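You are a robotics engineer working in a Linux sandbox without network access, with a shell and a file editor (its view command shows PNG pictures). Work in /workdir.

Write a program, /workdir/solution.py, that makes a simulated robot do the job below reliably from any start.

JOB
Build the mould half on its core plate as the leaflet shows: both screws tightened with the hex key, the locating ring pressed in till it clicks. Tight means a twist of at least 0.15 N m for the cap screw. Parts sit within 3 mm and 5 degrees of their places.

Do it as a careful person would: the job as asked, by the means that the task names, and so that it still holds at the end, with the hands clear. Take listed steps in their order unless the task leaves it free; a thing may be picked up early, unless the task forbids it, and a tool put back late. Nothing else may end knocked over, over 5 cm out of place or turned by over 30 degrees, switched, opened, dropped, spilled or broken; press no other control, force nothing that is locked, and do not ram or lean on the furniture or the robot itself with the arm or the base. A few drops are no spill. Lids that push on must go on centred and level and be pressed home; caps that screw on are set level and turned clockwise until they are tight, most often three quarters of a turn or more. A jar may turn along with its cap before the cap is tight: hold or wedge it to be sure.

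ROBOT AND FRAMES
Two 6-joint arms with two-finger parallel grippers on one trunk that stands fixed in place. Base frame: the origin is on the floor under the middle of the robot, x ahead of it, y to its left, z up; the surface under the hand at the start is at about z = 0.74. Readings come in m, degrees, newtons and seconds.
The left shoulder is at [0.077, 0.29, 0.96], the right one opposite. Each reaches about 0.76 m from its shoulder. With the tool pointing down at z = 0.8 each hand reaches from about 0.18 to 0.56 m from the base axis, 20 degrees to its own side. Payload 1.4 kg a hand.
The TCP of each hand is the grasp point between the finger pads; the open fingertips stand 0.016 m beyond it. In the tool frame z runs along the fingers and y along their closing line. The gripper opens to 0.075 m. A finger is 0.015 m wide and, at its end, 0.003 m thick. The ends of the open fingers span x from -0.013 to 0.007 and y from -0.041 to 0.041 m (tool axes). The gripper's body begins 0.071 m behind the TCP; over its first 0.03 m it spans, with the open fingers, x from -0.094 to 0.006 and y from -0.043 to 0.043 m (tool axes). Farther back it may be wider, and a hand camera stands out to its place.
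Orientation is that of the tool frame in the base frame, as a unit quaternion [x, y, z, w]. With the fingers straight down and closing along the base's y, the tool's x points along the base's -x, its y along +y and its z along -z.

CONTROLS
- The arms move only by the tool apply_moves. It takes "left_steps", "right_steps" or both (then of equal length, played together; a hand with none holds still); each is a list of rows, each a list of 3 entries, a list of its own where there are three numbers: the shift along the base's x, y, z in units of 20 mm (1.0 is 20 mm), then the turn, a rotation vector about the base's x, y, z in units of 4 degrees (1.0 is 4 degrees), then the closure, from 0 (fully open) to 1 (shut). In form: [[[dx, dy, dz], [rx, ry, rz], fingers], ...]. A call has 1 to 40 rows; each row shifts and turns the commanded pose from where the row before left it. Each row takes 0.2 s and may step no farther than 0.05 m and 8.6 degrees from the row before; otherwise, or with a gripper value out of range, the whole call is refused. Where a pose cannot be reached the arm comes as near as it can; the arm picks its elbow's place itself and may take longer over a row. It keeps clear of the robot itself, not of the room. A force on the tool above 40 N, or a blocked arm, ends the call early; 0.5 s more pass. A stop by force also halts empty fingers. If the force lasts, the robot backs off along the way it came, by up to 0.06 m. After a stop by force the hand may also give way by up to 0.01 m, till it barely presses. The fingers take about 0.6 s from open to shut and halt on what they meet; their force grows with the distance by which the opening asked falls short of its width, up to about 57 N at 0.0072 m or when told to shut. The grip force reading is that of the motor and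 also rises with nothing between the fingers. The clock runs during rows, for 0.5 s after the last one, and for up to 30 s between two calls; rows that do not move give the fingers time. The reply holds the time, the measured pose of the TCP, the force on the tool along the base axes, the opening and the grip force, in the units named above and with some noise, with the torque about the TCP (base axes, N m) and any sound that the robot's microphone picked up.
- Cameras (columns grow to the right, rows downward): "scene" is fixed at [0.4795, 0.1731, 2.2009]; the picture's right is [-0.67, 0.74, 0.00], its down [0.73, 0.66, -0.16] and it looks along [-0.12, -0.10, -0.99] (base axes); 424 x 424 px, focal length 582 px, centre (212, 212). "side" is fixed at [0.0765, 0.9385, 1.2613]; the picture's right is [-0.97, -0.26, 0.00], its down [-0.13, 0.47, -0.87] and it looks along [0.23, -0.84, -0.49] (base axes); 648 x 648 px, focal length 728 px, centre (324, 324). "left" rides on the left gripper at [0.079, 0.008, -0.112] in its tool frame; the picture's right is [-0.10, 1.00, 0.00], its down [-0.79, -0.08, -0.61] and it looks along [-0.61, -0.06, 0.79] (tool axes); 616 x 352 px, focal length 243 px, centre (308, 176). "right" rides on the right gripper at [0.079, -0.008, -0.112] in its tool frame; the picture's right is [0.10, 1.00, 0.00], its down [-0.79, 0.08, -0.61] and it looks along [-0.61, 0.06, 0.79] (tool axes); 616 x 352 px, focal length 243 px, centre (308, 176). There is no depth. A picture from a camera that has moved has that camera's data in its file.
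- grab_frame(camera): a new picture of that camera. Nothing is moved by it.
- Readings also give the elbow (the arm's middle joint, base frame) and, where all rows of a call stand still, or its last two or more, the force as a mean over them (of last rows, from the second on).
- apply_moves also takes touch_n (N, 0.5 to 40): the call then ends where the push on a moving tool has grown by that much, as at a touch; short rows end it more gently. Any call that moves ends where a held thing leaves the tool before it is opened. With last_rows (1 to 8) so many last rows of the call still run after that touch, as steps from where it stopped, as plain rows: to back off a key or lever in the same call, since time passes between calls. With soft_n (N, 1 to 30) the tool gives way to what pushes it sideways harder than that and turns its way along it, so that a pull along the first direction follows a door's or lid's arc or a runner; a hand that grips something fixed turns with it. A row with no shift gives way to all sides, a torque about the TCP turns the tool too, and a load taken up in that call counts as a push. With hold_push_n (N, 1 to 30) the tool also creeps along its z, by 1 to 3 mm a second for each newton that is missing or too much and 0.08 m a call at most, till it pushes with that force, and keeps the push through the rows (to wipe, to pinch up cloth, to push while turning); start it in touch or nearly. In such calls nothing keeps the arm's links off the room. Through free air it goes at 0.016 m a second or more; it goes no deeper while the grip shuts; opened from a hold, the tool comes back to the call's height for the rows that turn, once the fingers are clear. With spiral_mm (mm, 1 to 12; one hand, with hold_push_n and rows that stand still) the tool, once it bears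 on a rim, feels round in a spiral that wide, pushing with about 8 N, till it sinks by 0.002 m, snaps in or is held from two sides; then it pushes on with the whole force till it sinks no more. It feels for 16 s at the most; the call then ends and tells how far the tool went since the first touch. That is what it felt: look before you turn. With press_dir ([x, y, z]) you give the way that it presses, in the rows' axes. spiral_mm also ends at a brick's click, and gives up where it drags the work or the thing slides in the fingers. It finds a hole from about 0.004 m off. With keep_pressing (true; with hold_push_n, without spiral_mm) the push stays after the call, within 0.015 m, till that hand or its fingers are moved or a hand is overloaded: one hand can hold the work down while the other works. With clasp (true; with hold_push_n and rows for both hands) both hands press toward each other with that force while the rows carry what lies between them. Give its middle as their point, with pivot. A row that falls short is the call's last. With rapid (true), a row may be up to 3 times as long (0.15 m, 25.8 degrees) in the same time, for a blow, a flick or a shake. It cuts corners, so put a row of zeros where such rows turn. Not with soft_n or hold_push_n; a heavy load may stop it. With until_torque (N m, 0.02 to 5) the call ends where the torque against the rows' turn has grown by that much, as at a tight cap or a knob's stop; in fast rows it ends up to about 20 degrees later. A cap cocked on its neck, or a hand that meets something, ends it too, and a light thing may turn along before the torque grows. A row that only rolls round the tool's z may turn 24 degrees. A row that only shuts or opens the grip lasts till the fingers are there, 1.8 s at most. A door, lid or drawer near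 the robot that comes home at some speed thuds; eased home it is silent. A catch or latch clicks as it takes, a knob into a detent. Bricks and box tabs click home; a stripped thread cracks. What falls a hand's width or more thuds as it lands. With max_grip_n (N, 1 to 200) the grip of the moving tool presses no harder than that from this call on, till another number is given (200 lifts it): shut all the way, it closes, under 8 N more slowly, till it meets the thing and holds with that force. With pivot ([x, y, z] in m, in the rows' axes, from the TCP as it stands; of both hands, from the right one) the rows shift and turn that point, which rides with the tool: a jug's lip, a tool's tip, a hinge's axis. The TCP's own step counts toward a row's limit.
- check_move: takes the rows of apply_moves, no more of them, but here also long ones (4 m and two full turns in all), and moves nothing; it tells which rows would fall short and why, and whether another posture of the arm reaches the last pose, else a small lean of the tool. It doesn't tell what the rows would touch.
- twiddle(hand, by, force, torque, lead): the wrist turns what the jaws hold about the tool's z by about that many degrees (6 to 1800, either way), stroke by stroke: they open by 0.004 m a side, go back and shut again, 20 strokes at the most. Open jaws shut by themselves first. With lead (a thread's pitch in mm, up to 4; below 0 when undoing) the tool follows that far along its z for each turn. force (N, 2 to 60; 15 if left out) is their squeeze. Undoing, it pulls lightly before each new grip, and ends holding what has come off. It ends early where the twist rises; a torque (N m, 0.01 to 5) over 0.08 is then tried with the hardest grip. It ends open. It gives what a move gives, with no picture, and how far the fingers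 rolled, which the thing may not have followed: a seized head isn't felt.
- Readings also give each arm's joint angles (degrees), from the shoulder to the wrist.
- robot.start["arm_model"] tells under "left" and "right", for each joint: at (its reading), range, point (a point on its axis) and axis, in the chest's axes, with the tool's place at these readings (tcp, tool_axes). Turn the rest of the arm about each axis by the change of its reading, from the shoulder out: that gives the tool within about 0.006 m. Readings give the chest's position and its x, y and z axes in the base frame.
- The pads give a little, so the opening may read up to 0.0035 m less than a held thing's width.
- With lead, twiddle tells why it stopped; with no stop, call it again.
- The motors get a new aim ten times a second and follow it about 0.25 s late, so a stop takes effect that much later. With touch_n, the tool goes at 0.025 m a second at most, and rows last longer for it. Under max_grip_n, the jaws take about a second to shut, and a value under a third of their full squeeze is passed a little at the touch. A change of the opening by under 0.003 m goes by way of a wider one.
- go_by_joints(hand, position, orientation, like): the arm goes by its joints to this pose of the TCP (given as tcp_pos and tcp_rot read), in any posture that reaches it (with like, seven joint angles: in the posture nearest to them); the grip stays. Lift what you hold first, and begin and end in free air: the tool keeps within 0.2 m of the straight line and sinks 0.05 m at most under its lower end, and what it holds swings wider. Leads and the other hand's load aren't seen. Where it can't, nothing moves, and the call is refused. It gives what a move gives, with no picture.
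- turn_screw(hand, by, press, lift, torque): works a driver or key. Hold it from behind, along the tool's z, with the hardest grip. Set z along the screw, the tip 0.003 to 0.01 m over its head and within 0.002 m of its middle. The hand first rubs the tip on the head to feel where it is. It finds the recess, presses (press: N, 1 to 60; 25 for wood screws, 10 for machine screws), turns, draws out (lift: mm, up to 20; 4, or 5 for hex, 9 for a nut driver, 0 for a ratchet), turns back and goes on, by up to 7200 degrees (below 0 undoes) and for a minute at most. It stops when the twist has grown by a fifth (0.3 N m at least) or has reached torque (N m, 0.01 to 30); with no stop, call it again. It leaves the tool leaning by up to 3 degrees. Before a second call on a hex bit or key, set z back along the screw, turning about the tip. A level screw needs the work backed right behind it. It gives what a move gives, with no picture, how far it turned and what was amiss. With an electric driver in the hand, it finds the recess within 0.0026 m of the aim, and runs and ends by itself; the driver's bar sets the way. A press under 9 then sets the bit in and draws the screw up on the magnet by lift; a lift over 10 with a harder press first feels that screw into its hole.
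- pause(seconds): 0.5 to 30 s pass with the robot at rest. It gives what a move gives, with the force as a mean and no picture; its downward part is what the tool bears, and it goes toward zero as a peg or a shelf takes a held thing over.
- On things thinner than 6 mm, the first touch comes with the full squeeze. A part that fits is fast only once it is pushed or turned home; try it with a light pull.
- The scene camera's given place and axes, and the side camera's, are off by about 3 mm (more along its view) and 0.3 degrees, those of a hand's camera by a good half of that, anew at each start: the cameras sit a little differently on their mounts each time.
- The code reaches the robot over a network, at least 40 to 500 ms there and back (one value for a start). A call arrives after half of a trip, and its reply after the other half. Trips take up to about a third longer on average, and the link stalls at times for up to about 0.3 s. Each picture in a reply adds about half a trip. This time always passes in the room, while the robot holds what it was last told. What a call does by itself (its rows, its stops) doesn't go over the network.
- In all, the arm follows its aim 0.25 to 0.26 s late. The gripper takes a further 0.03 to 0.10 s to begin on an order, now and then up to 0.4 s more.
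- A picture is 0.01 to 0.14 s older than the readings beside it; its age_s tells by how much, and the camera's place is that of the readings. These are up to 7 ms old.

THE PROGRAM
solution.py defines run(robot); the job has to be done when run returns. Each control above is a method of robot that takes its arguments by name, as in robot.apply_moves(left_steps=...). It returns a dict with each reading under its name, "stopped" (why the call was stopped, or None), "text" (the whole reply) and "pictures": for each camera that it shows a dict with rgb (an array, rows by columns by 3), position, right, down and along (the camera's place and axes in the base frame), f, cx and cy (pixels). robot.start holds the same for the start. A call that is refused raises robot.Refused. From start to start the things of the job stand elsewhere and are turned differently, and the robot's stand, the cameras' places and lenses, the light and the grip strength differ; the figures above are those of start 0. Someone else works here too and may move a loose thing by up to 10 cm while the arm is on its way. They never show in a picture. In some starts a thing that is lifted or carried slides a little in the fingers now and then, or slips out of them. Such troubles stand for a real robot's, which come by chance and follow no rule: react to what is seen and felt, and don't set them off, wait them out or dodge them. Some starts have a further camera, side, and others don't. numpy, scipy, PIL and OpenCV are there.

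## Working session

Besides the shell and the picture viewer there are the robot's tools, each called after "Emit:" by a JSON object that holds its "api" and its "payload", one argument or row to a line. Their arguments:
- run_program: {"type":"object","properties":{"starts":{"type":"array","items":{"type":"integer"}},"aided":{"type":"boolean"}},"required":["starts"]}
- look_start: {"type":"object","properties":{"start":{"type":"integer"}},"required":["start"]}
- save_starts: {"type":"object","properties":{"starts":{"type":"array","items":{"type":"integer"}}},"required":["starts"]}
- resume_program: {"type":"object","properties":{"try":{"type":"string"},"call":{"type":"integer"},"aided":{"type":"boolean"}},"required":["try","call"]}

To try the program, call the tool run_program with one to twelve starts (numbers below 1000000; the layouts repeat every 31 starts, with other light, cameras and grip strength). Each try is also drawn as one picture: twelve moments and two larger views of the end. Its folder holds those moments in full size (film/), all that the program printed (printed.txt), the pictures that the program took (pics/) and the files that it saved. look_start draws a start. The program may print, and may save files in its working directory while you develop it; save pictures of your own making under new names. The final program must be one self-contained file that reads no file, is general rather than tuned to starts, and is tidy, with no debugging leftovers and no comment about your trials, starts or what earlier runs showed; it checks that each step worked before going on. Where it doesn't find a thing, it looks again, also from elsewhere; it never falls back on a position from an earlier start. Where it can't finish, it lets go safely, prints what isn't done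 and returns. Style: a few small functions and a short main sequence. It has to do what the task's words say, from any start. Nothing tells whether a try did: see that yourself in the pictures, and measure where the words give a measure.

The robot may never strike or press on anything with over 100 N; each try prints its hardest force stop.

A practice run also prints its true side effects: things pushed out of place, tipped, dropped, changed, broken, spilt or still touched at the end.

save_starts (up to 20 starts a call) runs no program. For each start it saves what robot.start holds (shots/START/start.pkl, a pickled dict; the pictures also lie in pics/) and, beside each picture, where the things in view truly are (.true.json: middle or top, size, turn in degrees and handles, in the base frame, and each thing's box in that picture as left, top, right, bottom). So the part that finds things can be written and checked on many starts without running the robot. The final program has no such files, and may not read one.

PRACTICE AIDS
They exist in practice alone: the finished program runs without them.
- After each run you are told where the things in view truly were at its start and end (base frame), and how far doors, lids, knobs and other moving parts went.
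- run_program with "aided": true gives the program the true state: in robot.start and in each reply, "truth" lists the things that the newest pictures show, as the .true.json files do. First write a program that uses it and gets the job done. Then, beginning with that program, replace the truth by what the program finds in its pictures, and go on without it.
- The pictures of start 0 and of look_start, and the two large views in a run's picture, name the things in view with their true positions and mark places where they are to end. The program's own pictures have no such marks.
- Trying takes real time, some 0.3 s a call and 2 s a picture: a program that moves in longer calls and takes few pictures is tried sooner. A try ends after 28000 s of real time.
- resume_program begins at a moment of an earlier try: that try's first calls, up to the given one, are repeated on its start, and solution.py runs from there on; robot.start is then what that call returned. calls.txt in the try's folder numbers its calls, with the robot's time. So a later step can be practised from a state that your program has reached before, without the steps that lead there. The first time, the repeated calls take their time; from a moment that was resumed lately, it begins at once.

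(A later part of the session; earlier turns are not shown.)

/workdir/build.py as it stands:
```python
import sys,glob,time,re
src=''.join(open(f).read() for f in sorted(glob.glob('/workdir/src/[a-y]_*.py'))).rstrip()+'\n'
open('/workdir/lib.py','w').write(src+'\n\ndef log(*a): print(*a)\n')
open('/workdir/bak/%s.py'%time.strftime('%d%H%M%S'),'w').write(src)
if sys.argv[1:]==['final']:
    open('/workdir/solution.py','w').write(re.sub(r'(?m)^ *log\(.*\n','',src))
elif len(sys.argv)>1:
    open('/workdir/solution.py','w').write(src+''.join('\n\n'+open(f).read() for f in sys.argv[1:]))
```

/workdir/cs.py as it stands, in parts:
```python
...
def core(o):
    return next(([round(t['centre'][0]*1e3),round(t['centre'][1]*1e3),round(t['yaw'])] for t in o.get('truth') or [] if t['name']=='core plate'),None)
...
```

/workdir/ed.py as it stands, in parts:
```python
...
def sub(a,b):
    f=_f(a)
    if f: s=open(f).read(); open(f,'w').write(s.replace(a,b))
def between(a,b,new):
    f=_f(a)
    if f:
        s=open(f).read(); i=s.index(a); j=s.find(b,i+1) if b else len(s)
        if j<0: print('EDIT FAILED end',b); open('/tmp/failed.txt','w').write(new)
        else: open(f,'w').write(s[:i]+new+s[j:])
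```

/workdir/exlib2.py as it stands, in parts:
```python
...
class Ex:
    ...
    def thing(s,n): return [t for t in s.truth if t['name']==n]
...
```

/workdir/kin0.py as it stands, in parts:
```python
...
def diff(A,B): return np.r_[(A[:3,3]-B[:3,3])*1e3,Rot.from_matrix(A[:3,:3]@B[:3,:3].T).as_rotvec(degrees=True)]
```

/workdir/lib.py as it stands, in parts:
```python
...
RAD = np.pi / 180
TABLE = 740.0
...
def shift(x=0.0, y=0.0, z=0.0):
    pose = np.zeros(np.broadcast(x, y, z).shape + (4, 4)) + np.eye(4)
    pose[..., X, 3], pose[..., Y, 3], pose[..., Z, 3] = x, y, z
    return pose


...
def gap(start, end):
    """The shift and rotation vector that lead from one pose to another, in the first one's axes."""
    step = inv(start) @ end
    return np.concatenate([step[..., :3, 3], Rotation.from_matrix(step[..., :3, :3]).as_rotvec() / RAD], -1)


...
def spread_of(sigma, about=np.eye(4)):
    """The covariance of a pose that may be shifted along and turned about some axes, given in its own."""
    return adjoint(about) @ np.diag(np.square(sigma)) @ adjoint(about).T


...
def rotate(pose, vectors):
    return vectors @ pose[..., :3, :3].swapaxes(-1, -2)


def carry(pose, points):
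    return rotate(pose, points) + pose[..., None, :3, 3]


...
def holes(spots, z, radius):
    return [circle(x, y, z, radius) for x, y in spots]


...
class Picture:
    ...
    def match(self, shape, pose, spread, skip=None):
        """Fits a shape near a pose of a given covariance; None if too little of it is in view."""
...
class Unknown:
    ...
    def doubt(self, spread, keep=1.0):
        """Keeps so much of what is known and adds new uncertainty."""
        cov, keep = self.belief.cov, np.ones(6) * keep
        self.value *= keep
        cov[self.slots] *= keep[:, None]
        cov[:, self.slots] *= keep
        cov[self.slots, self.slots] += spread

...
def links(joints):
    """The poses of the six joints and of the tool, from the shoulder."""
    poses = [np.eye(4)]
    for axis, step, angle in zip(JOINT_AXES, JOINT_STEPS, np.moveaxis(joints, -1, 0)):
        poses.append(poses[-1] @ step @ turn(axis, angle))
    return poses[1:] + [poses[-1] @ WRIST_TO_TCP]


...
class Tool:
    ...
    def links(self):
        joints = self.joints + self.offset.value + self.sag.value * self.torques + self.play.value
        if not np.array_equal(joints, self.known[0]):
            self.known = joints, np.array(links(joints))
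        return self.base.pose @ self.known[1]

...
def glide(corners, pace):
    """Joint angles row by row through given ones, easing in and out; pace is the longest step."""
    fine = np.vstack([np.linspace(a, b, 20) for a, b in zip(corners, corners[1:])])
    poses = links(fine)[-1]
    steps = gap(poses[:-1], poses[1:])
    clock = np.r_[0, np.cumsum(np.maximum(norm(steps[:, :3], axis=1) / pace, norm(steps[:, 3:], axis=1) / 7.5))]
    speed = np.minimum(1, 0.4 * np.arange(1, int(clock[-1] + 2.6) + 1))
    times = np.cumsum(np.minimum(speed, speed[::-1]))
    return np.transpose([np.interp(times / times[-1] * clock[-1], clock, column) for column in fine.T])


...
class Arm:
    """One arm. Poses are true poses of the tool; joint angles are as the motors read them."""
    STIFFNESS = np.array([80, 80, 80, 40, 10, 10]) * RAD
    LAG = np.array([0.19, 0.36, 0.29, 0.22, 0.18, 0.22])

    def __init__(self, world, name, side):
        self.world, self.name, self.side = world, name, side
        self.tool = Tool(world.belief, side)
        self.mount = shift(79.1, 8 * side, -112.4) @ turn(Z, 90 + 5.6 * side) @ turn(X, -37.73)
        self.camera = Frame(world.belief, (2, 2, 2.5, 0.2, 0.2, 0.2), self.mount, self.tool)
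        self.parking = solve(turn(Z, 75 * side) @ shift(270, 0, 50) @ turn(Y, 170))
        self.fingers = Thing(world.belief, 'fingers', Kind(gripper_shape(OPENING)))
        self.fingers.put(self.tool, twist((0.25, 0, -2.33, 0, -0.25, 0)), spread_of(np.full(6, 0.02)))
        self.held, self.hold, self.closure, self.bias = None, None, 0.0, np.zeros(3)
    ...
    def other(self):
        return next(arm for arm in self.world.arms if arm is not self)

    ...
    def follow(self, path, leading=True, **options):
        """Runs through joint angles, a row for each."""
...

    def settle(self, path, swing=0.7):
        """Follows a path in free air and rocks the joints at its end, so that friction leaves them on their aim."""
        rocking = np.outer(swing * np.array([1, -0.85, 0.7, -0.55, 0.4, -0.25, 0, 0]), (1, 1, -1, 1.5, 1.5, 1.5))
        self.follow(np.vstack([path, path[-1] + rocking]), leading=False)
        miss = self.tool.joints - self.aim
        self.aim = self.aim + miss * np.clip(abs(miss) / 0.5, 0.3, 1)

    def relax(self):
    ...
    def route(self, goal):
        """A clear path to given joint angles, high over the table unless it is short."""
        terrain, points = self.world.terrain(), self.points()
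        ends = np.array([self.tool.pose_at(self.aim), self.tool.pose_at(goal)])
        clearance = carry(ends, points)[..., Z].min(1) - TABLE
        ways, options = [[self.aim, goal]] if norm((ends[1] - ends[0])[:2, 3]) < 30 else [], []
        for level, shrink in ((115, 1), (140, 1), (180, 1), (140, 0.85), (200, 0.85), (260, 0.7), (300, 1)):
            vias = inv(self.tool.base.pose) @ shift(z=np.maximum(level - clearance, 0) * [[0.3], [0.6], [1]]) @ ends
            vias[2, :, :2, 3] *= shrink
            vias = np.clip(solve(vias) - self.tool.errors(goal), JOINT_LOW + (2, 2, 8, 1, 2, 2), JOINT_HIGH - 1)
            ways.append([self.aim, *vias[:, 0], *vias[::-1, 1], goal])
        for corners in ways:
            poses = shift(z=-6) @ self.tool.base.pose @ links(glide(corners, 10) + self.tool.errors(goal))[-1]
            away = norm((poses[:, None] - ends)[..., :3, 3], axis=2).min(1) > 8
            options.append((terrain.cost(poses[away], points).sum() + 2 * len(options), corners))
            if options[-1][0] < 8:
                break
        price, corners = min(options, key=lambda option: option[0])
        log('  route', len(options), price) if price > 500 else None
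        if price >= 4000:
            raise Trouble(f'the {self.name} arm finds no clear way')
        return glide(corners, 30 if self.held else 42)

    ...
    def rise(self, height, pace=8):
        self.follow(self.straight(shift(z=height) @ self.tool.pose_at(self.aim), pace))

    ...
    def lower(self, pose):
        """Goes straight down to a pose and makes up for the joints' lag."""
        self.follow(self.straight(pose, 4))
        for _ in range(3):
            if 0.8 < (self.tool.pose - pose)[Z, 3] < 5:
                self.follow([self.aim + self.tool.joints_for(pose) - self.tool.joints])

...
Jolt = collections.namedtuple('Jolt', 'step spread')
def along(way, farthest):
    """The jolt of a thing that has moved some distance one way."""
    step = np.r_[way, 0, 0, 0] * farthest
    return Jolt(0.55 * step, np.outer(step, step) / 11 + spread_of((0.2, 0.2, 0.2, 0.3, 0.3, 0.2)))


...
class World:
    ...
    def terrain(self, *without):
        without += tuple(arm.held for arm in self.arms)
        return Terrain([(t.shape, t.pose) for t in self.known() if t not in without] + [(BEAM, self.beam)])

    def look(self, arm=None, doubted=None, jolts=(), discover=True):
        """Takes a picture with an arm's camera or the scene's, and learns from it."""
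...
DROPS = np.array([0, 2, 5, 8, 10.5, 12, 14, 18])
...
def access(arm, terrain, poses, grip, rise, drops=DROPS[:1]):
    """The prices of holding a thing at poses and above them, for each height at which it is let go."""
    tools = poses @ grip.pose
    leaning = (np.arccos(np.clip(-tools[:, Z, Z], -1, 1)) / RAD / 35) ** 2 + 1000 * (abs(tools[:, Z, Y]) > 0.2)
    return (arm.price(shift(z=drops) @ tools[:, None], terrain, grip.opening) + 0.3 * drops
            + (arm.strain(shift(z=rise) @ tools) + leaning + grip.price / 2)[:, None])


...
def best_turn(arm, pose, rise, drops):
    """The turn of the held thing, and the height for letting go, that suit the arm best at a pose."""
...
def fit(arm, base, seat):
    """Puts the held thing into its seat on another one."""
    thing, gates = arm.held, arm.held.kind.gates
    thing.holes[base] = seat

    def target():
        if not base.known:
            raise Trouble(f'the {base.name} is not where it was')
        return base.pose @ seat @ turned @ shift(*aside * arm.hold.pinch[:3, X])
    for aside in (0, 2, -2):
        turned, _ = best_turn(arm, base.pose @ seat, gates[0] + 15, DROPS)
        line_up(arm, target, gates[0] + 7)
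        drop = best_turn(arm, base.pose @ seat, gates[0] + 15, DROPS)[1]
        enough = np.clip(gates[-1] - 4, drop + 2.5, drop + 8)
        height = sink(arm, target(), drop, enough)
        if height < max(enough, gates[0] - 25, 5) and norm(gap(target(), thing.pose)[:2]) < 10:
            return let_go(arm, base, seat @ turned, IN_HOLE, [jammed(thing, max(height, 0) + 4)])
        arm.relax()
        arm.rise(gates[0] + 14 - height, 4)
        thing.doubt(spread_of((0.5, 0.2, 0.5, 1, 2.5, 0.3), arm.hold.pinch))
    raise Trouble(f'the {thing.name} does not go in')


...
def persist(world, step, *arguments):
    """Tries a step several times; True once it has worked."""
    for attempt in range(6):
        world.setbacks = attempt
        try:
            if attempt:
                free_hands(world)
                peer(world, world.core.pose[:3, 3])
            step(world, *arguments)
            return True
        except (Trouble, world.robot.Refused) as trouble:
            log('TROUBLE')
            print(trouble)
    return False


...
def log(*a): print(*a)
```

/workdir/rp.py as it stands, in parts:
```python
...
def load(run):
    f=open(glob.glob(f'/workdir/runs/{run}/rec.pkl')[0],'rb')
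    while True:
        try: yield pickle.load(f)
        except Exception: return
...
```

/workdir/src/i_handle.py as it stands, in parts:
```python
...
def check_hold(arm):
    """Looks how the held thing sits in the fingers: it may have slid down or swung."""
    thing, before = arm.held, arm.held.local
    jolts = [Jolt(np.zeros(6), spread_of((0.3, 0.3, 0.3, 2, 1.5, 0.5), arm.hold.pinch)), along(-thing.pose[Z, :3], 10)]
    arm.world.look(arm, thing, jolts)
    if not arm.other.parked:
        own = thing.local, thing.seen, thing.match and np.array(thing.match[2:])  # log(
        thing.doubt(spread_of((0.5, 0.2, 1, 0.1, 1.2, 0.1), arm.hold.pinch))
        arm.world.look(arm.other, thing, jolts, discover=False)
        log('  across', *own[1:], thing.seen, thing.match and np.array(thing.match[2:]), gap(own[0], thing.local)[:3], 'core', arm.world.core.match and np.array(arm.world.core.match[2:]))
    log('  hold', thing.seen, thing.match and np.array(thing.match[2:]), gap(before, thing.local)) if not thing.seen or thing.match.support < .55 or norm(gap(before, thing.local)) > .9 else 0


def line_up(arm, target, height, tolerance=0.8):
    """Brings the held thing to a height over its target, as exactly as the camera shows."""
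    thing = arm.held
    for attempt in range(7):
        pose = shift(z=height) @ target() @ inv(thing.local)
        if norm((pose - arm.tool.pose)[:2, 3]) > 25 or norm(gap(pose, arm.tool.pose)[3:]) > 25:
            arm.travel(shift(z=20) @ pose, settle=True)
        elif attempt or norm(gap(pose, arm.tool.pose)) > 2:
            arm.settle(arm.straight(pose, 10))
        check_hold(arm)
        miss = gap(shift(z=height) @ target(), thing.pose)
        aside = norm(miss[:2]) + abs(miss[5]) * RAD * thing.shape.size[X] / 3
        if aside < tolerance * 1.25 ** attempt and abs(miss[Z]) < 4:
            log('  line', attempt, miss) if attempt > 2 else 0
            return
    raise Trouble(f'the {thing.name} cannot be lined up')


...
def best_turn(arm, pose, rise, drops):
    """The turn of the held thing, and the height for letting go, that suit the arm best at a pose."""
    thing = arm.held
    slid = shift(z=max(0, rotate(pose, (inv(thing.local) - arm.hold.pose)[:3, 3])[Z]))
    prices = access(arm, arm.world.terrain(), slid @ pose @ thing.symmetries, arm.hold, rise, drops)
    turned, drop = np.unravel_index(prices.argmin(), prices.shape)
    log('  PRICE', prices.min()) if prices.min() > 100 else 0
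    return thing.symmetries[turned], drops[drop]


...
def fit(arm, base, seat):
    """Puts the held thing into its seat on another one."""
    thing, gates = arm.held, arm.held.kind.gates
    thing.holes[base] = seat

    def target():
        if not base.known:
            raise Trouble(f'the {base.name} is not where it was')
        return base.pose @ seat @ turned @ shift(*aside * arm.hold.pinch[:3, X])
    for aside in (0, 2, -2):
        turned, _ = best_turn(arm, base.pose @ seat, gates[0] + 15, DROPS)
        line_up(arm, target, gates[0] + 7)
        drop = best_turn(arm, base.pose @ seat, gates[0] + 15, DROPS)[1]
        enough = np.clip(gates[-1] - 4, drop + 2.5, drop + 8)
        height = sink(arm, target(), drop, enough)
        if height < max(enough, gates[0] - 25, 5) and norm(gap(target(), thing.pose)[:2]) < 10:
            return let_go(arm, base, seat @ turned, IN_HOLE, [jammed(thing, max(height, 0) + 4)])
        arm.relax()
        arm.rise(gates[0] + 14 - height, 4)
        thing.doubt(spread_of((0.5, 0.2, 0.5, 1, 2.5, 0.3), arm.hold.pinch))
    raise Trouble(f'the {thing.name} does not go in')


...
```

Emit:
{"api": "run_program", "payload": {
  "starts": [62,63,64,75],
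  "aided": true
}}

```text
start 62: the program ran to its end; ended at 1165 s after 328 calls; force stops 0; side effects: none; picture: runs/017_start62/film.png
truly, at the start (base frame, m): core plate middle [0.466, 0.077, 0.787], turned 95.0 degrees; support plate middle [0.32, 0.463, 0.745], turned -77.0 degrees; pin retainer middle [0.243, 0.212, 0.746], turned -77.0 degrees; ejector plate middle [0.515, 0.346, 0.744], turned 170.0 degrees; clamp plate middle [0.355, -0.22, 0.746], turned -65.0 degrees; core insert middle [0.37, 0.152, 0.751], turned 92.0 degrees; ejector pin middle [0.452, -0.146, 0.78], turned -87.0 degrees; core insert middle [0.612, -0.23, 0.751], turned -140.0 degrees; ejector pin middle [0.454, -0.191, 0.78], turned -87.0 degrees; core insert middle [0.371, 0.017, 0.751], turned 2.0 degrees; ejector pin middle [0.456, -0.236, 0.78], turned -87.0 degrees; core insert middle [0.25, -0.232, 0.751], turned 61.0 degrees; ejector pin middle [0.458, -0.281, 0.78], turned -87.0 degrees; sprue puller middle [0.461, -0.326, 0.774], turned -87.0 degrees; return spring middle [0.224, 0.073, 0.753], turned -48.0 degrees; spacer block middle [0.349, 0.337, 0.771], turned 18.0 degrees
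truly, at the end (base frame, m): core plate middle [0.466, 0.077, 0.787], turned 95.0 degrees; support plate middle [0.32, 0.463, 0.745], turned -77.0 degrees; pin retainer middle [0.243, 0.212, 0.746], turned -77.0 degrees; ejector plate middle [0.515, 0.346, 0.744], turned 170.0 degrees; clamp plate middle [0.355, -0.22, 0.746], turned -65.0 degrees; core insert middle [0.37, 0.152, 0.751], turned 92.0 degrees; ejector pin middle [0.452, -0.146, 0.78], turned -87.0 degrees; core insert middle [0.612, -0.23, 0.751], turned -140.0 degrees; ejector pin middle [0.454, -0.191, 0.78], turned -87.0 degrees; core insert middle [0.371, 0.017, 0.751], turned 2.0 degrees; ejector pin middle [0.456, -0.236, 0.78], turned -87.0 degrees; core insert middle [0.25, -0.232, 0.751], turned 61.0 degrees; ejector pin middle [0.458, -0.281, 0.78], turned -87.0 degrees; sprue puller middle [0.461, -0.326, 0.774], turned -87.0 degrees; return spring middle [0.224, 0.073, 0.753], turned -48.0 degrees; spacer block middle [0.349, 0.337, 0.771], turned 18.0 degrees

start 63: the program ran to its end; ended at 1215 s after 328 calls; force stops 0; side effects: none; picture: runs/017_start63/film.png
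truly, at the start (base frame, m): core plate middle [0.468, -0.01, 0.787], turned 109.0 degrees; support plate middle [0.274, 0.244, 0.745], turned -67.0 degrees; pin retainer middle [0.404, 0.23, 0.746], turned 143.0 degrees; ejector plate middle [0.582, 0.243, 0.744], turned 120.0 degrees; clamp plate middle [0.295, -0.085, 0.746], turned -49.0 degrees; core insert middle [0.311, -0.419, 0.751], turned -143.0 degrees; ejector pin middle [0.44, -0.257, 0.78], turned -85.0 degrees; core insert middle [0.311, -0.317, 0.751], turned 169.0 degrees; ejector pin middle [0.444, -0.302, 0.78], turned -85.0 degrees; core insert middle [0.409, -0.187, 0.751], turned -61.0 degrees; ejector pin middle [0.448, -0.347, 0.78], turned -85.0 degrees; core insert middle [0.235, -0.464, 0.751], turned 112.0 degrees; ejector pin middle [0.452, -0.392, 0.78], turned -85.0 degrees; sprue puller middle [0.456, -0.436, 0.774], turned -85.0 degrees; return spring middle [0.237, 0.39, 0.753], turned -102.0 degrees; spacer block middle [0.378, 0.453, 0.771], turned 158.0 degrees
truly, at the end (base frame, m): core plate middle [0.468, -0.01, 0.787], turned 109.0 degrees; support plate middle [0.274, 0.244, 0.745], turned -67.0 degrees; pin retainer middle [0.404, 0.23, 0.746], turned 143.0 degrees; ejector plate middle [0.582, 0.243, 0.744], turned 120.0 degrees; clamp plate middle [0.295, -0.085, 0.746], turned -49.0 degrees; core insert middle [0.311, -0.419, 0.751], turned -143.0 degrees; ejector pin middle [0.44, -0.257, 0.78], turned -85.0 degrees; core insert middle [0.311, -0.317, 0.751], turned 169.0 degrees; ejector pin middle [0.444, -0.302, 0.78], turned -85.0 degrees; core insert middle [0.409, -0.187, 0.751], turned -61.0 degrees; ejector pin middle [0.448, -0.347, 0.78], turned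 -85.0 degrees; core insert middle [0.235, -0.464, 0.751], turned 112.0 degrees; ejector pin middle [0.452, -0.392, 0.78], turned -85.0 degrees; sprue puller middle [0.456, -0.436, 0.774], turned -85.0 degrees; return spring middle [0.237, 0.39, 0.753], turned -102.0 degrees; spacer block middle [0.378, 0.453, 0.771], turned 158.0 degrees

start 64: the program ran to its end; ended at 1123 s after 328 calls; force stops 0; side effects: none; picture: runs/017_start64/film.png
truly, at the start (base frame, m): core plate middle [0.431, -0.142, 0.787], turned 100.0 degrees; support plate middle [0.243, 0.105, 0.745], turned 120.0 degrees; pin retainer middle [0.405, 0.127, 0.746], turned 178.0 degrees; ejector plate middle [0.586, 0.196, 0.744], turned -60.0 degrees; clamp plate middle [0.292, -0.07, 0.746], turned 114.0 degrees; core insert middle [0.605, -0.458, 0.751], turned -135.0 degrees; ejector pin middle [0.389, -0.298, 0.78], turned -74.0 degrees; core insert middle [0.323, -0.225, 0.751], turned -152.0 degrees; ejector pin middle [0.401, -0.341, 0.78], turned -74.0 degrees; core insert middle [0.423, -0.551, 0.751], turned -99.0 degrees; ejector pin middle [0.413, -0.384, 0.78], turned -74.0 degrees; core insert middle [0.542, -0.537, 0.751], turned 167.0 degrees; ejector pin middle [0.426, -0.428, 0.78], turned -74.0 degrees; sprue puller middle [0.438, -0.471, 0.774], turned -74.0 degrees; return spring middle [0.436, 0.23, 0.753], turned 169.0 degrees; spacer block middle [0.476, 0.333, 0.771], turned 51.0 degrees
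truly, at the end (base frame, m): core plate middle [0.431, -0.142, 0.787], turned 100.0 degrees; support plate middle [0.243, 0.105, 0.745], turned 120.0 degrees; pin retainer middle [0.405, 0.127, 0.746], turned 178.0 degrees; ejector plate middle [0.586, 0.196, 0.744], turned -60.0 degrees; clamp plate middle [0.292, -0.07, 0.746], turned 114.0 degrees; core insert middle [0.605, -0.458, 0.751], turned -135.0 degrees; ejector pin middle [0.389, -0.298, 0.78], turned -74.0 degrees; core insert middle [0.323, -0.225, 0.751], turned -152.0 degrees; ejector pin middle [0.401, -0.341, 0.78], turned -74.0 degrees; core insert middle [0.423, -0.551, 0.751], turned -99.0 degrees; ejector pin middle [0.413, -0.384, 0.78], turned -74.0 degrees; core insert middle [0.542, -0.537, 0.751], turned 167.0 degrees; ejector pin middle [0.426, -0.428, 0.78], turned -74.0 degrees; sprue puller middle [0.438, -0.471, 0.774], turned -74.0 degrees; return spring middle [0.436, 0.23, 0.753], turned 169.0 degrees; spacer block middle [0.476, 0.333, 0.771], turned 51.0 degrees

start 75: the program ran to its end; ended at 1133 s after 328 calls; force stops 0; side effects: none; picture: runs/017_start75/film.png
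truly, at the start (base frame, m): core plate middle [0.392, -0.026, 0.787], turned 0.0 degrees; support plate middle [0.435, 0.118, 0.745], turned -134.0 degrees; pin retainer middle [0.357, 0.49, 0.746], turned -54.0 degrees; ejector plate middle [0.434, 0.262, 0.744], turned -40.0 degrees; clamp plate middle [0.243, 0.023, 0.746], turned -80.0 degrees; core insert middle [0.554, 0.075, 0.751], turned -46.0 degrees; ejector pin middle [0.478, -0.123, 0.78], turned -90.0 degrees; core insert middle [0.373, -0.203, 0.751], turned 30.0 degrees; ejector pin middle [0.479, -0.168, 0.78], turned -90.0 degrees; core insert middle [0.252, -0.168, 0.751], turned -4.0 degrees; ejector pin middle [0.479, -0.213, 0.78], turned -90.0 degrees; core insert middle [0.381, -0.326, 0.751], turned -151.0 degrees; ejector pin middle [0.479, -0.258, 0.78], turned -90.0 degrees; sprue puller middle [0.48, -0.303, 0.774], turned -90.0 degrees; return spring middle [0.497, 0.401, 0.753], turned 55.0 degrees; spacer block middle [0.323, 0.343, 0.771], turned -92.0 degrees
truly, at the end (base frame, m): core plate middle [0.392, -0.026, 0.787], turned 0.0 degrees; support plate middle [0.435, 0.118, 0.745], turned -134.0 degrees; pin retainer middle [0.357, 0.49, 0.746], turned -54.0 degrees; ejector plate middle [0.434, 0.262, 0.744], turned -40.0 degrees; clamp plate middle [0.243, 0.023, 0.746], turned -80.0 degrees; core insert middle [0.554, 0.075, 0.751], turned -46.0 degrees; ejector pin middle [0.478, -0.123, 0.78], turned -90.0 degrees; core insert middle [0.373, -0.203, 0.751], turned 30.0 degrees; ejector pin middle [0.479, -0.168, 0.78], turned -90.0 degrees; core insert middle [0.252, -0.168, 0.751], turned -4.0 degrees; ejector pin middle [0.479, -0.213, 0.78], turned -90.0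 degrees; core insert middle [0.381, -0.326, 0.751], turned -151.0 degrees; ejector pin middle [0.479, -0.258, 0.78], turned -90.0 degrees; sprue puller middle [0.48, -0.303, 0.774], turned -90.0 degrees; return spring middle [0.497, 0.401, 0.753], turned 55.0 degrees; spacer block middle [0.323, 0.343, 0.771], turned -92.0 degrees
```

```bash
cd /workdir && cat > rk.py <<'E'
from lib import *
import pickle,glob,sys
np.set_printoptions(precision=2,suppress=True,linewidth=170)
R={d[5:]:pickle.load(open(d+'/rock.pkl','rb')) for d in sorted(glob.glob('runs/%s*'%sys.argv[1]))}
names=list(dict.fromkeys(x[1] for x in next(iter(R.values()))))
for n in names:
    rows=[];J=[];M=[]
    for r,o in R.items():
        e=[]
        for k in range(3):
            t=np.array([x[2] for x in o if x[0]==k and x[1]==n]); q=np.array([x[3] for x in o if x[0]==k and x[1]==n])
            tip=lambda a:(links(a)[-1]@shift(40,0,60))[:,:3,3]
            d=tip(q)-tip(t); e.append(d-d.mean(0)); J.append((q-t)-(q-t).mean(0))
            allm=np.mean([x[3]-x[2] for x in o if x[0]==k and x[1]!='oneway'],0); M.append((q-t).mean(0)-allm)
        e=np.vstack(e); rows.append((norm(e[:,:2].std(0)),e[:,2].std()))
    print('%-7s'%n,' '.join('%.2f/%.2f'%x for x in rows),np.vstack(J).std(0),np.mean(M,0))
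E
python rk.py 017
```

```text
now     0.87/1.11 0.78/1.02 0.78/1.05 0.73/0.87 [0.07 0.14 0.26 0.24 0.13 0.1 ] [-0.06 -0.08  0.12 -0.02 -0.04 -0.11]
big     0.92/1.16 0.90/1.04 0.88/0.91 1.02/0.98 [0.09 0.15 0.26 0.22 0.11 0.12] [-0.07 -0.12  0.14 -0.07 -0.04 -0.1 ]
j3      0.84/0.80 0.70/0.83 0.75/0.86 0.81/1.01 [0.07 0.13 0.27 0.23 0.1  0.1 ] [-0.    0.01 -0.12  0.09 -0.01 -0.03]
slow    0.98/0.98 0.91/1.08 0.80/0.93 0.90/1.27 [0.08 0.15 0.26 0.22 0.14 0.13] [ 0.02  0.06 -0.11  0.03 -0.03 -0.06]
slow3   0.66/1.19 0.71/0.92 0.66/0.96 0.77/0.93 [0.06 0.14 0.24 0.22 0.13 0.12] [ 0.05  0.01 -0.01 -0.01  0.04  0.09]
same    1.11/1.12 0.80/1.31 0.78/1.23 1.21/1.50 [0.09 0.17 0.34 0.26 0.12 0.12] [ 0.06  0.02 -0.04 -0.01  0.02  0.07]
j4      0.89/1.04 0.79/0.94 0.69/0.84 0.87/1.18 [0.07 0.13 0.27 0.23 0.12 0.1 ] [ 0.03  0.13 -0.15  0.1   0.04  0.09]
oneway  0.78/0.95 0.75/0.52 0.79/0.69 0.76/0.77 [0.08 0.16 0.29 0.25 0.15 0.16] [ 0.18 -0.41  0.37 -0.35  0.33  0.31]
none    2.02/3.19 2.07/2.49 2.14/3.00 1.99/3.14 [0.15 0.35 0.31 0.3  0.25 0.19] [-0.03 -0.04  0.17 -0.1   0.02  0.06]
```

```bash
cd /workdir && python - <<'E'
from lib import *
import pickle,glob,sys
np.set_printoptions(precision=2,suppress=True,linewidth=170)
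R={d[5:]:pickle.load(open(d+'/rock.pkl','rb')) for d in sorted(glob.glob('runs/017*'))}
for n in ('oneway','slow3'):
  for r,o in R.items():
    t=np.array([x[2] for x in o if x[0]==0 and x[1]==n]); q=np.array([x[3] for x in o if x[0]==0 and x[1]==n])
    i=np.argsort(t[:,2])
    if r.endswith('62'): print('t3',t[i,2])
    print(n,r[-2:],(q-t)[i,2])
E=[]
for r,o in R.items():
  for n in ('oneway','slow3','j3'):
   for k in range(3):
    t=np.array([x[2] for x in o if x[0]==k and x[1]==n]); q=np.array([x[3] for x in o if x[0]==k and x[1]==n])
    a,b=links(t)[-1],links(q)[-1]
    d=np.c_[(b-a)[:,:3,3],Rotation.from_matrix((b@inv(a))[:,:3,:3]).as_rotvec()/RAD]; E.append(d-d.mean(0))
E=np.vstack(E); print(E.std(0)); print(np.corrcoef(E.T))
E
```

```text
t3 [63.22 63.42 63.47 63.56 63.9  64.08 64.34 64.41 64.45 64.58 65.   65.38]
oneway 62 [ 0.46  0.54  1.15  0.63  0.26  0.5   0.97  0.88  0.18 -0.01  0.58  0.12]
oneway 63 [0.51 0.85 1.44 0.13 0.66 1.05 0.66 0.63 0.75 0.83 0.09 0.57]
oneway 64 [1.04 0.24 1.26 0.79 0.94 0.71 0.67 1.07 0.3  0.81 1.33 0.92]
oneway 75 [1.17 0.56 0.48 0.64 1.14 0.26 0.94 1.56 1.34 0.48 1.04 0.98]
t3 [62.63 63.45 63.47 63.53 63.71 63.78 63.95 64.   64.12 64.19 64.28 64.5 ]
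slow3 62 [-0.09  0.78 -0.18 -0.12 -0.41  0.15 -0.25 -0.38  0.53  0.61  0.53  0.37]
slow3 63 [0.36 0.68 0.28 0.31 0.19 0.22 0.29 0.23 0.45 0.36 0.74 0.37]
slow3 64 [ 0.59  0.97  0.48  0.33  0.66  0.73  0.88  0.67 -0.05  0.32  0.89  0.71]
slow3 75 [0.42 0.72 0.77 0.17 0.42 0.43 0.46 0.38 0.57 0.39 0.23 0.08]
[0.46 0.52 0.86 0.11 0.12 0.1 ]
[[ 1.    0.02  0.08  0.13 -0.18 -0.  ]
 [ 0.02  1.    0.05  0.16  0.09  0.23]
 [ 0.08  0.05  1.    0.23 -0.46  0.02]
 [ 0.13  0.16  0.23  1.   -0.03 -0.02]
 [-0.18  0.09 -0.46 -0.03  1.    0.03]
 [-0.    0.23  0.02 -0.02  0.03  1.  ]]
```

```bash
cd /workdir && cat ed.py && python - <<'E'
from ed import *
sub('''    def settle(self, path, swing=0.7):
        """Follows a path in free air and rocks the joints at its end, so that friction leaves them on their aim."""
        rocking = np.outer(swing * np.array([1, -0.85, 0.7, -0.55, 0.4, -0.25, 0, 0]), (1, 1, -1, 1.5, 1.5, 1.5))
        self.follow(np.vstack([path, path[-1] + rocking]), leading=False)
        miss = self.tool.joints - self.aim
        self.aim = self.aim + miss * np.clip(abs(miss) / 0.5, 0.3, 1)
''','''    def settle(self, path):
        """Follows a path in free air and rocks the joints at its end, so that friction leaves them on their aim.

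        What is then missing counts as sag after a long way, and mostly as scatter after a short one.
        """
        start = self.aim
        self.follow(np.vstack([path, path[-1] + self.ROCKING]), leading=False)
        way, miss = norm(gap(links(self.aim)[-1], links(np.array([start, self.tool.joints]))[-1]), axis=1)
        self.aim = self.aim + (self.tool.joints - self.aim) * min(1, max(0.4 + way / 100, miss / 7))
''')
sub('''    LAG = np.array([0.19, 0.36, 0.29, 0.22, 0.18, 0.22])
''','''    LAG = np.array([0.19, 0.36, 0.29, 0.22, 0.18, 0.22])
    ROCKING = np.outer((0.7, -0.6, 0.5, -0.42, 0.34, -0.27, 0.2, -0.13, 0, 0), (0.75, 1, -1.4, 1.5, 1.5, 1.5))
''')
sub('''    for attempt in range(7):
        pose = shift(z=height)''','''    for attempt in range(9):
        pose = shift(z=height)''')
sub("and abs(miss[Z]) < 4:","and -4 < miss[Z] < 4 + attempt:")
sub('''        line_up(arm, target, gates[0] + 7)
''','''        line_up(arm, target, hover)
''')
sub('''    thing.holes[base] = seat

    def target():''','''    thing.holes[base] = seat
    hover = gates[0] + (22 if thing.name == 'cap screw' else 7)  # a dark tip doesn't show against its hole

    def target():''')
sub("arm.rise(gates[0] + 14 - height, 4)","arm.rise(hover + 7 - height, 4)")
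sub('''            if 0.8 < (self.tool.pose - pose)[Z, 3] < 5:
''','''            height = (self.tool.pose - pose)[Z, 3]
            if height < -2 or 0.8 < height < 5:
''')
sub('''        clearance = carry(ends, points)[..., Z].min(1) - TABLE
''','''        dangling = bool(self.held and not (self.held.upright and self.held.seen is not False))
        clearance = carry(ends, points)[..., Z].min(1) - TABLE - 40 * dangling
''')
sub('''    clock = np.r_[0, np.cumsum(np.maximum(norm(steps[:, :3], axis=1) / pace, norm(steps[:, 3:], axis=1) / 7.5))]
''','''    rows = norm(steps[:, :3], axis=1) / pace, norm(steps[:, 3:], axis=1) / 7.5, abs(np.diff(fine, axis=0)).max(1) / 9
    clock = np.r_[0, np.cumsum(np.max(rows, 0))]
''')
sub('''    slid = shift(z=max(0, rotate(pose, (inv(thing.local) - arm.hold.pose)[:3, 3])[Z]))
    prices = access(arm, arm.world.terrain(), slid @ pose @ thing.symmetries, arm.hold, rise, drops)
''','''    slid = rotate(pose, (inv(thing.local) - arm.hold.pose)[:3, 3])[Z]
    poses = shift(z=slid - np.clip(slid, -1.5, 0)) @ pose @ thing.symmetries
    prices = access(arm, arm.world.terrain(), poses, arm.hold, rise, drops)
''')
between('''    thing, before = arm.held, arm.held.local
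    jolts''','''def line_up''','''    thing = arm.held
    jolts = [Jolt(np.zeros(6), spread_of((0.3, 0.3, 0.3, 2, 1.5, 0.5), arm.hold.pinch)), along(-thing.pose[Z, :3], 10)]
    log() if (before := thing.local) is None else 0
    arm.world.look(arm, thing, jolts)
    if not arm.other.parked:
        log() if (own := (thing.local, thing.seen, thing.match and np.array(thing.match[2:]))) is None else 0
        thing.doubt(spread_of((0.5, 0.2, 1, 0.1, 1.2, 0.1), arm.hold.pinch))
        arm.world.look(arm.other, thing, jolts, discover=False)
        log('  across', *own[1:], thing.seen, thing.match and np.array(thing.match[2:]), gap(own[0], thing.local)[:3], 'core', arm.world.core.match and np.array(arm.world.core.match[2:]))
    log('  hold', thing.seen, thing.match and np.array(thing.match[2:]), gap(before, thing.local)) if not thing.seen or thing.match.support < .55 or norm(gap(before, thing.local)) > .9 else 0


''')
sub("except (Trouble, world.robot.Refused) as trouble:","except (Trouble, ValueError, world.robot.Refused) as trouble:")
E
grep -n "def line_up" -B3 -A3 src/i_handle.py | cut -c1-100; python build.py; cat sm.sh sm2.sh
```

```text
import glob
def _f(a):
    fs=[f for f in glob.glob('/workdir/src/*.py')+['/workdir/dev.py','/workdir/x_main.py'] if a in open(f).read()]
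    if len(fs)==1 and open(fs[0]).read().count(a)==1: return fs[0]
    print('EDIT FAILED',fs,a[:90])
def sub(a,b):
    f=_f(a)
    if f: s=open(f).read(); open(f,'w').write(s.replace(a,b))
def between(a,b,new):
    f=_f(a)
    if f:
        s=open(f).read(); i=s.index(a); j=s.find(b,i+1) if b else len(s)
        if j<0: print('EDIT FAILED end',b); open('/tmp/failed.txt','w').write(new)
        else: open(f,'w').write(s[:i]+new+s[j:])
64-    log('  hold', thing.seen, thing.match and np.array(thing.match[2:]), gap(before, thing.local)
65-
66-
67:def line_up(arm, target, height, tolerance=0.8):
68-    """Brings the held thing to a height over its target, as exactly as the camera shows."""
69-    thing = arm.held
70-    for attempt in range(9):
python build.py; (python smoke.py $(seq 0 15) > /tmp/s1 2>&1 & python smoke.py $(seq 16 30) > /tmp/s2 2>&1; wait); cat /tmp/s1 /tmp/s2 | grep -v "^[0-9]* \[\] calls.*\] \[\] False" | cut -c1-200 | head -30; cat /tmp/s1 /tmp/s2 | wc -l
cat /tmp/s1 /tmp/s2 | sed "s/'//g; s/ \[\]//g; s/ False//" | sed -E 's/(\.[0-9])[0-9]+/\1/g'| cut -c1-170
```

```bash
cd /workdir && python - <<'E'
from ed import *
sub("turned, _ = best_turn(arm, base.pose @ seat, gates[0] + 15, DROPS)","turned, _ = best_turn(arm, base.pose @ seat, hover + 8, DROPS)")
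sub("drop = best_turn(arm, base.pose @ seat, gates[0] + 15, DROPS)[1]","_, drop = best_turn(arm, base.pose @ seat, hover + 8, DROPS)")
E
sh sm.sh >/dev/null; sh sm2.sh | cut -c1-120; python build.py dev.py x_main.py
```

```text
0 calls 562 relays 0 [r45x0w16, 66, 126]
1 calls 568 relays 0 [r52x0w16, 126, 126]
2 calls 585 relays 1 [r30x0w16, 126, 186]
3 calls 565 relays 0 [r58x0w16, 126, 126]
4 calls 567 relays 0 [r30x0w16, 186, 66]
5 calls 564 relays 0 [r45x0w16, 126, 126]
6 calls 610 relays 2 [r20x0w16, l64x0w16, 126, 126] [(shove, 19, 2000.6, 1.7)]
7 calls 602 relays 2 [r38x0w16, 126, 126]
8 calls 578 relays 1 [r30x0w16, 186, 66] [(  route, 7, 2027.5)]
9 calls 561 relays 0 [r30x0w16, 126, 126]
10 calls 624 relays 3 [r58x0w16, 126, 66]
11 calls 588 relays 0 [r30x0w16, 126, r58x0w16, 126]
12 calls 597 relays 1 [r38x0w70, r52x0w16, 126, r58x0w16, 66]
13 calls 569 relays 0 [r30x0w16, 126, 186]
14 calls 567 relays 0 [r38x0w16, 126, 186]
15 calls 585 relays 1 [r30x0w16, 126, 126]
16 calls 594 relays 1 [r30x0w16, 186, 186]
17 calls 586 relays 1 [r20x0w70, r64x0w16, 126, 126]
18 calls 602 relays 1 [r30x0w70, r45x0w16, 66, r58x0w16, 66]
19 calls 560 relays 0 [r30x0w16, 126, 66]
20 calls 621 relays 2 [r38x0w16, 126, r52x0w16, 66]
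21 calls 585 relays 1 [r38x0w16, 66, 126]
22 calls 591 relays 1 [r30x0w16, 186, 186]
23 calls 581 relays 0 [r52x0w16, 66, r58x0w16, 66]
24 calls 605 relays 2 [r58x0w16, 126, 126]
25 calls 591 relays 1 [r30x0w16, 186, 186]
26 calls 569 relays 0 [r58x0w16, 66, 126] [(shove, 19, 1017.7, 1.5)]
27 calls 571 relays 0 [r30x0w16, 186, 126]
28 calls 587 relays 1 [r20x0w16, l58x0w16, 126, 126]
29 calls 616 relays 3 [r30x0w70, r58x0w16, 66, 126]
30 calls 566 relays 0 [r30x0w16, 126, 126]
```

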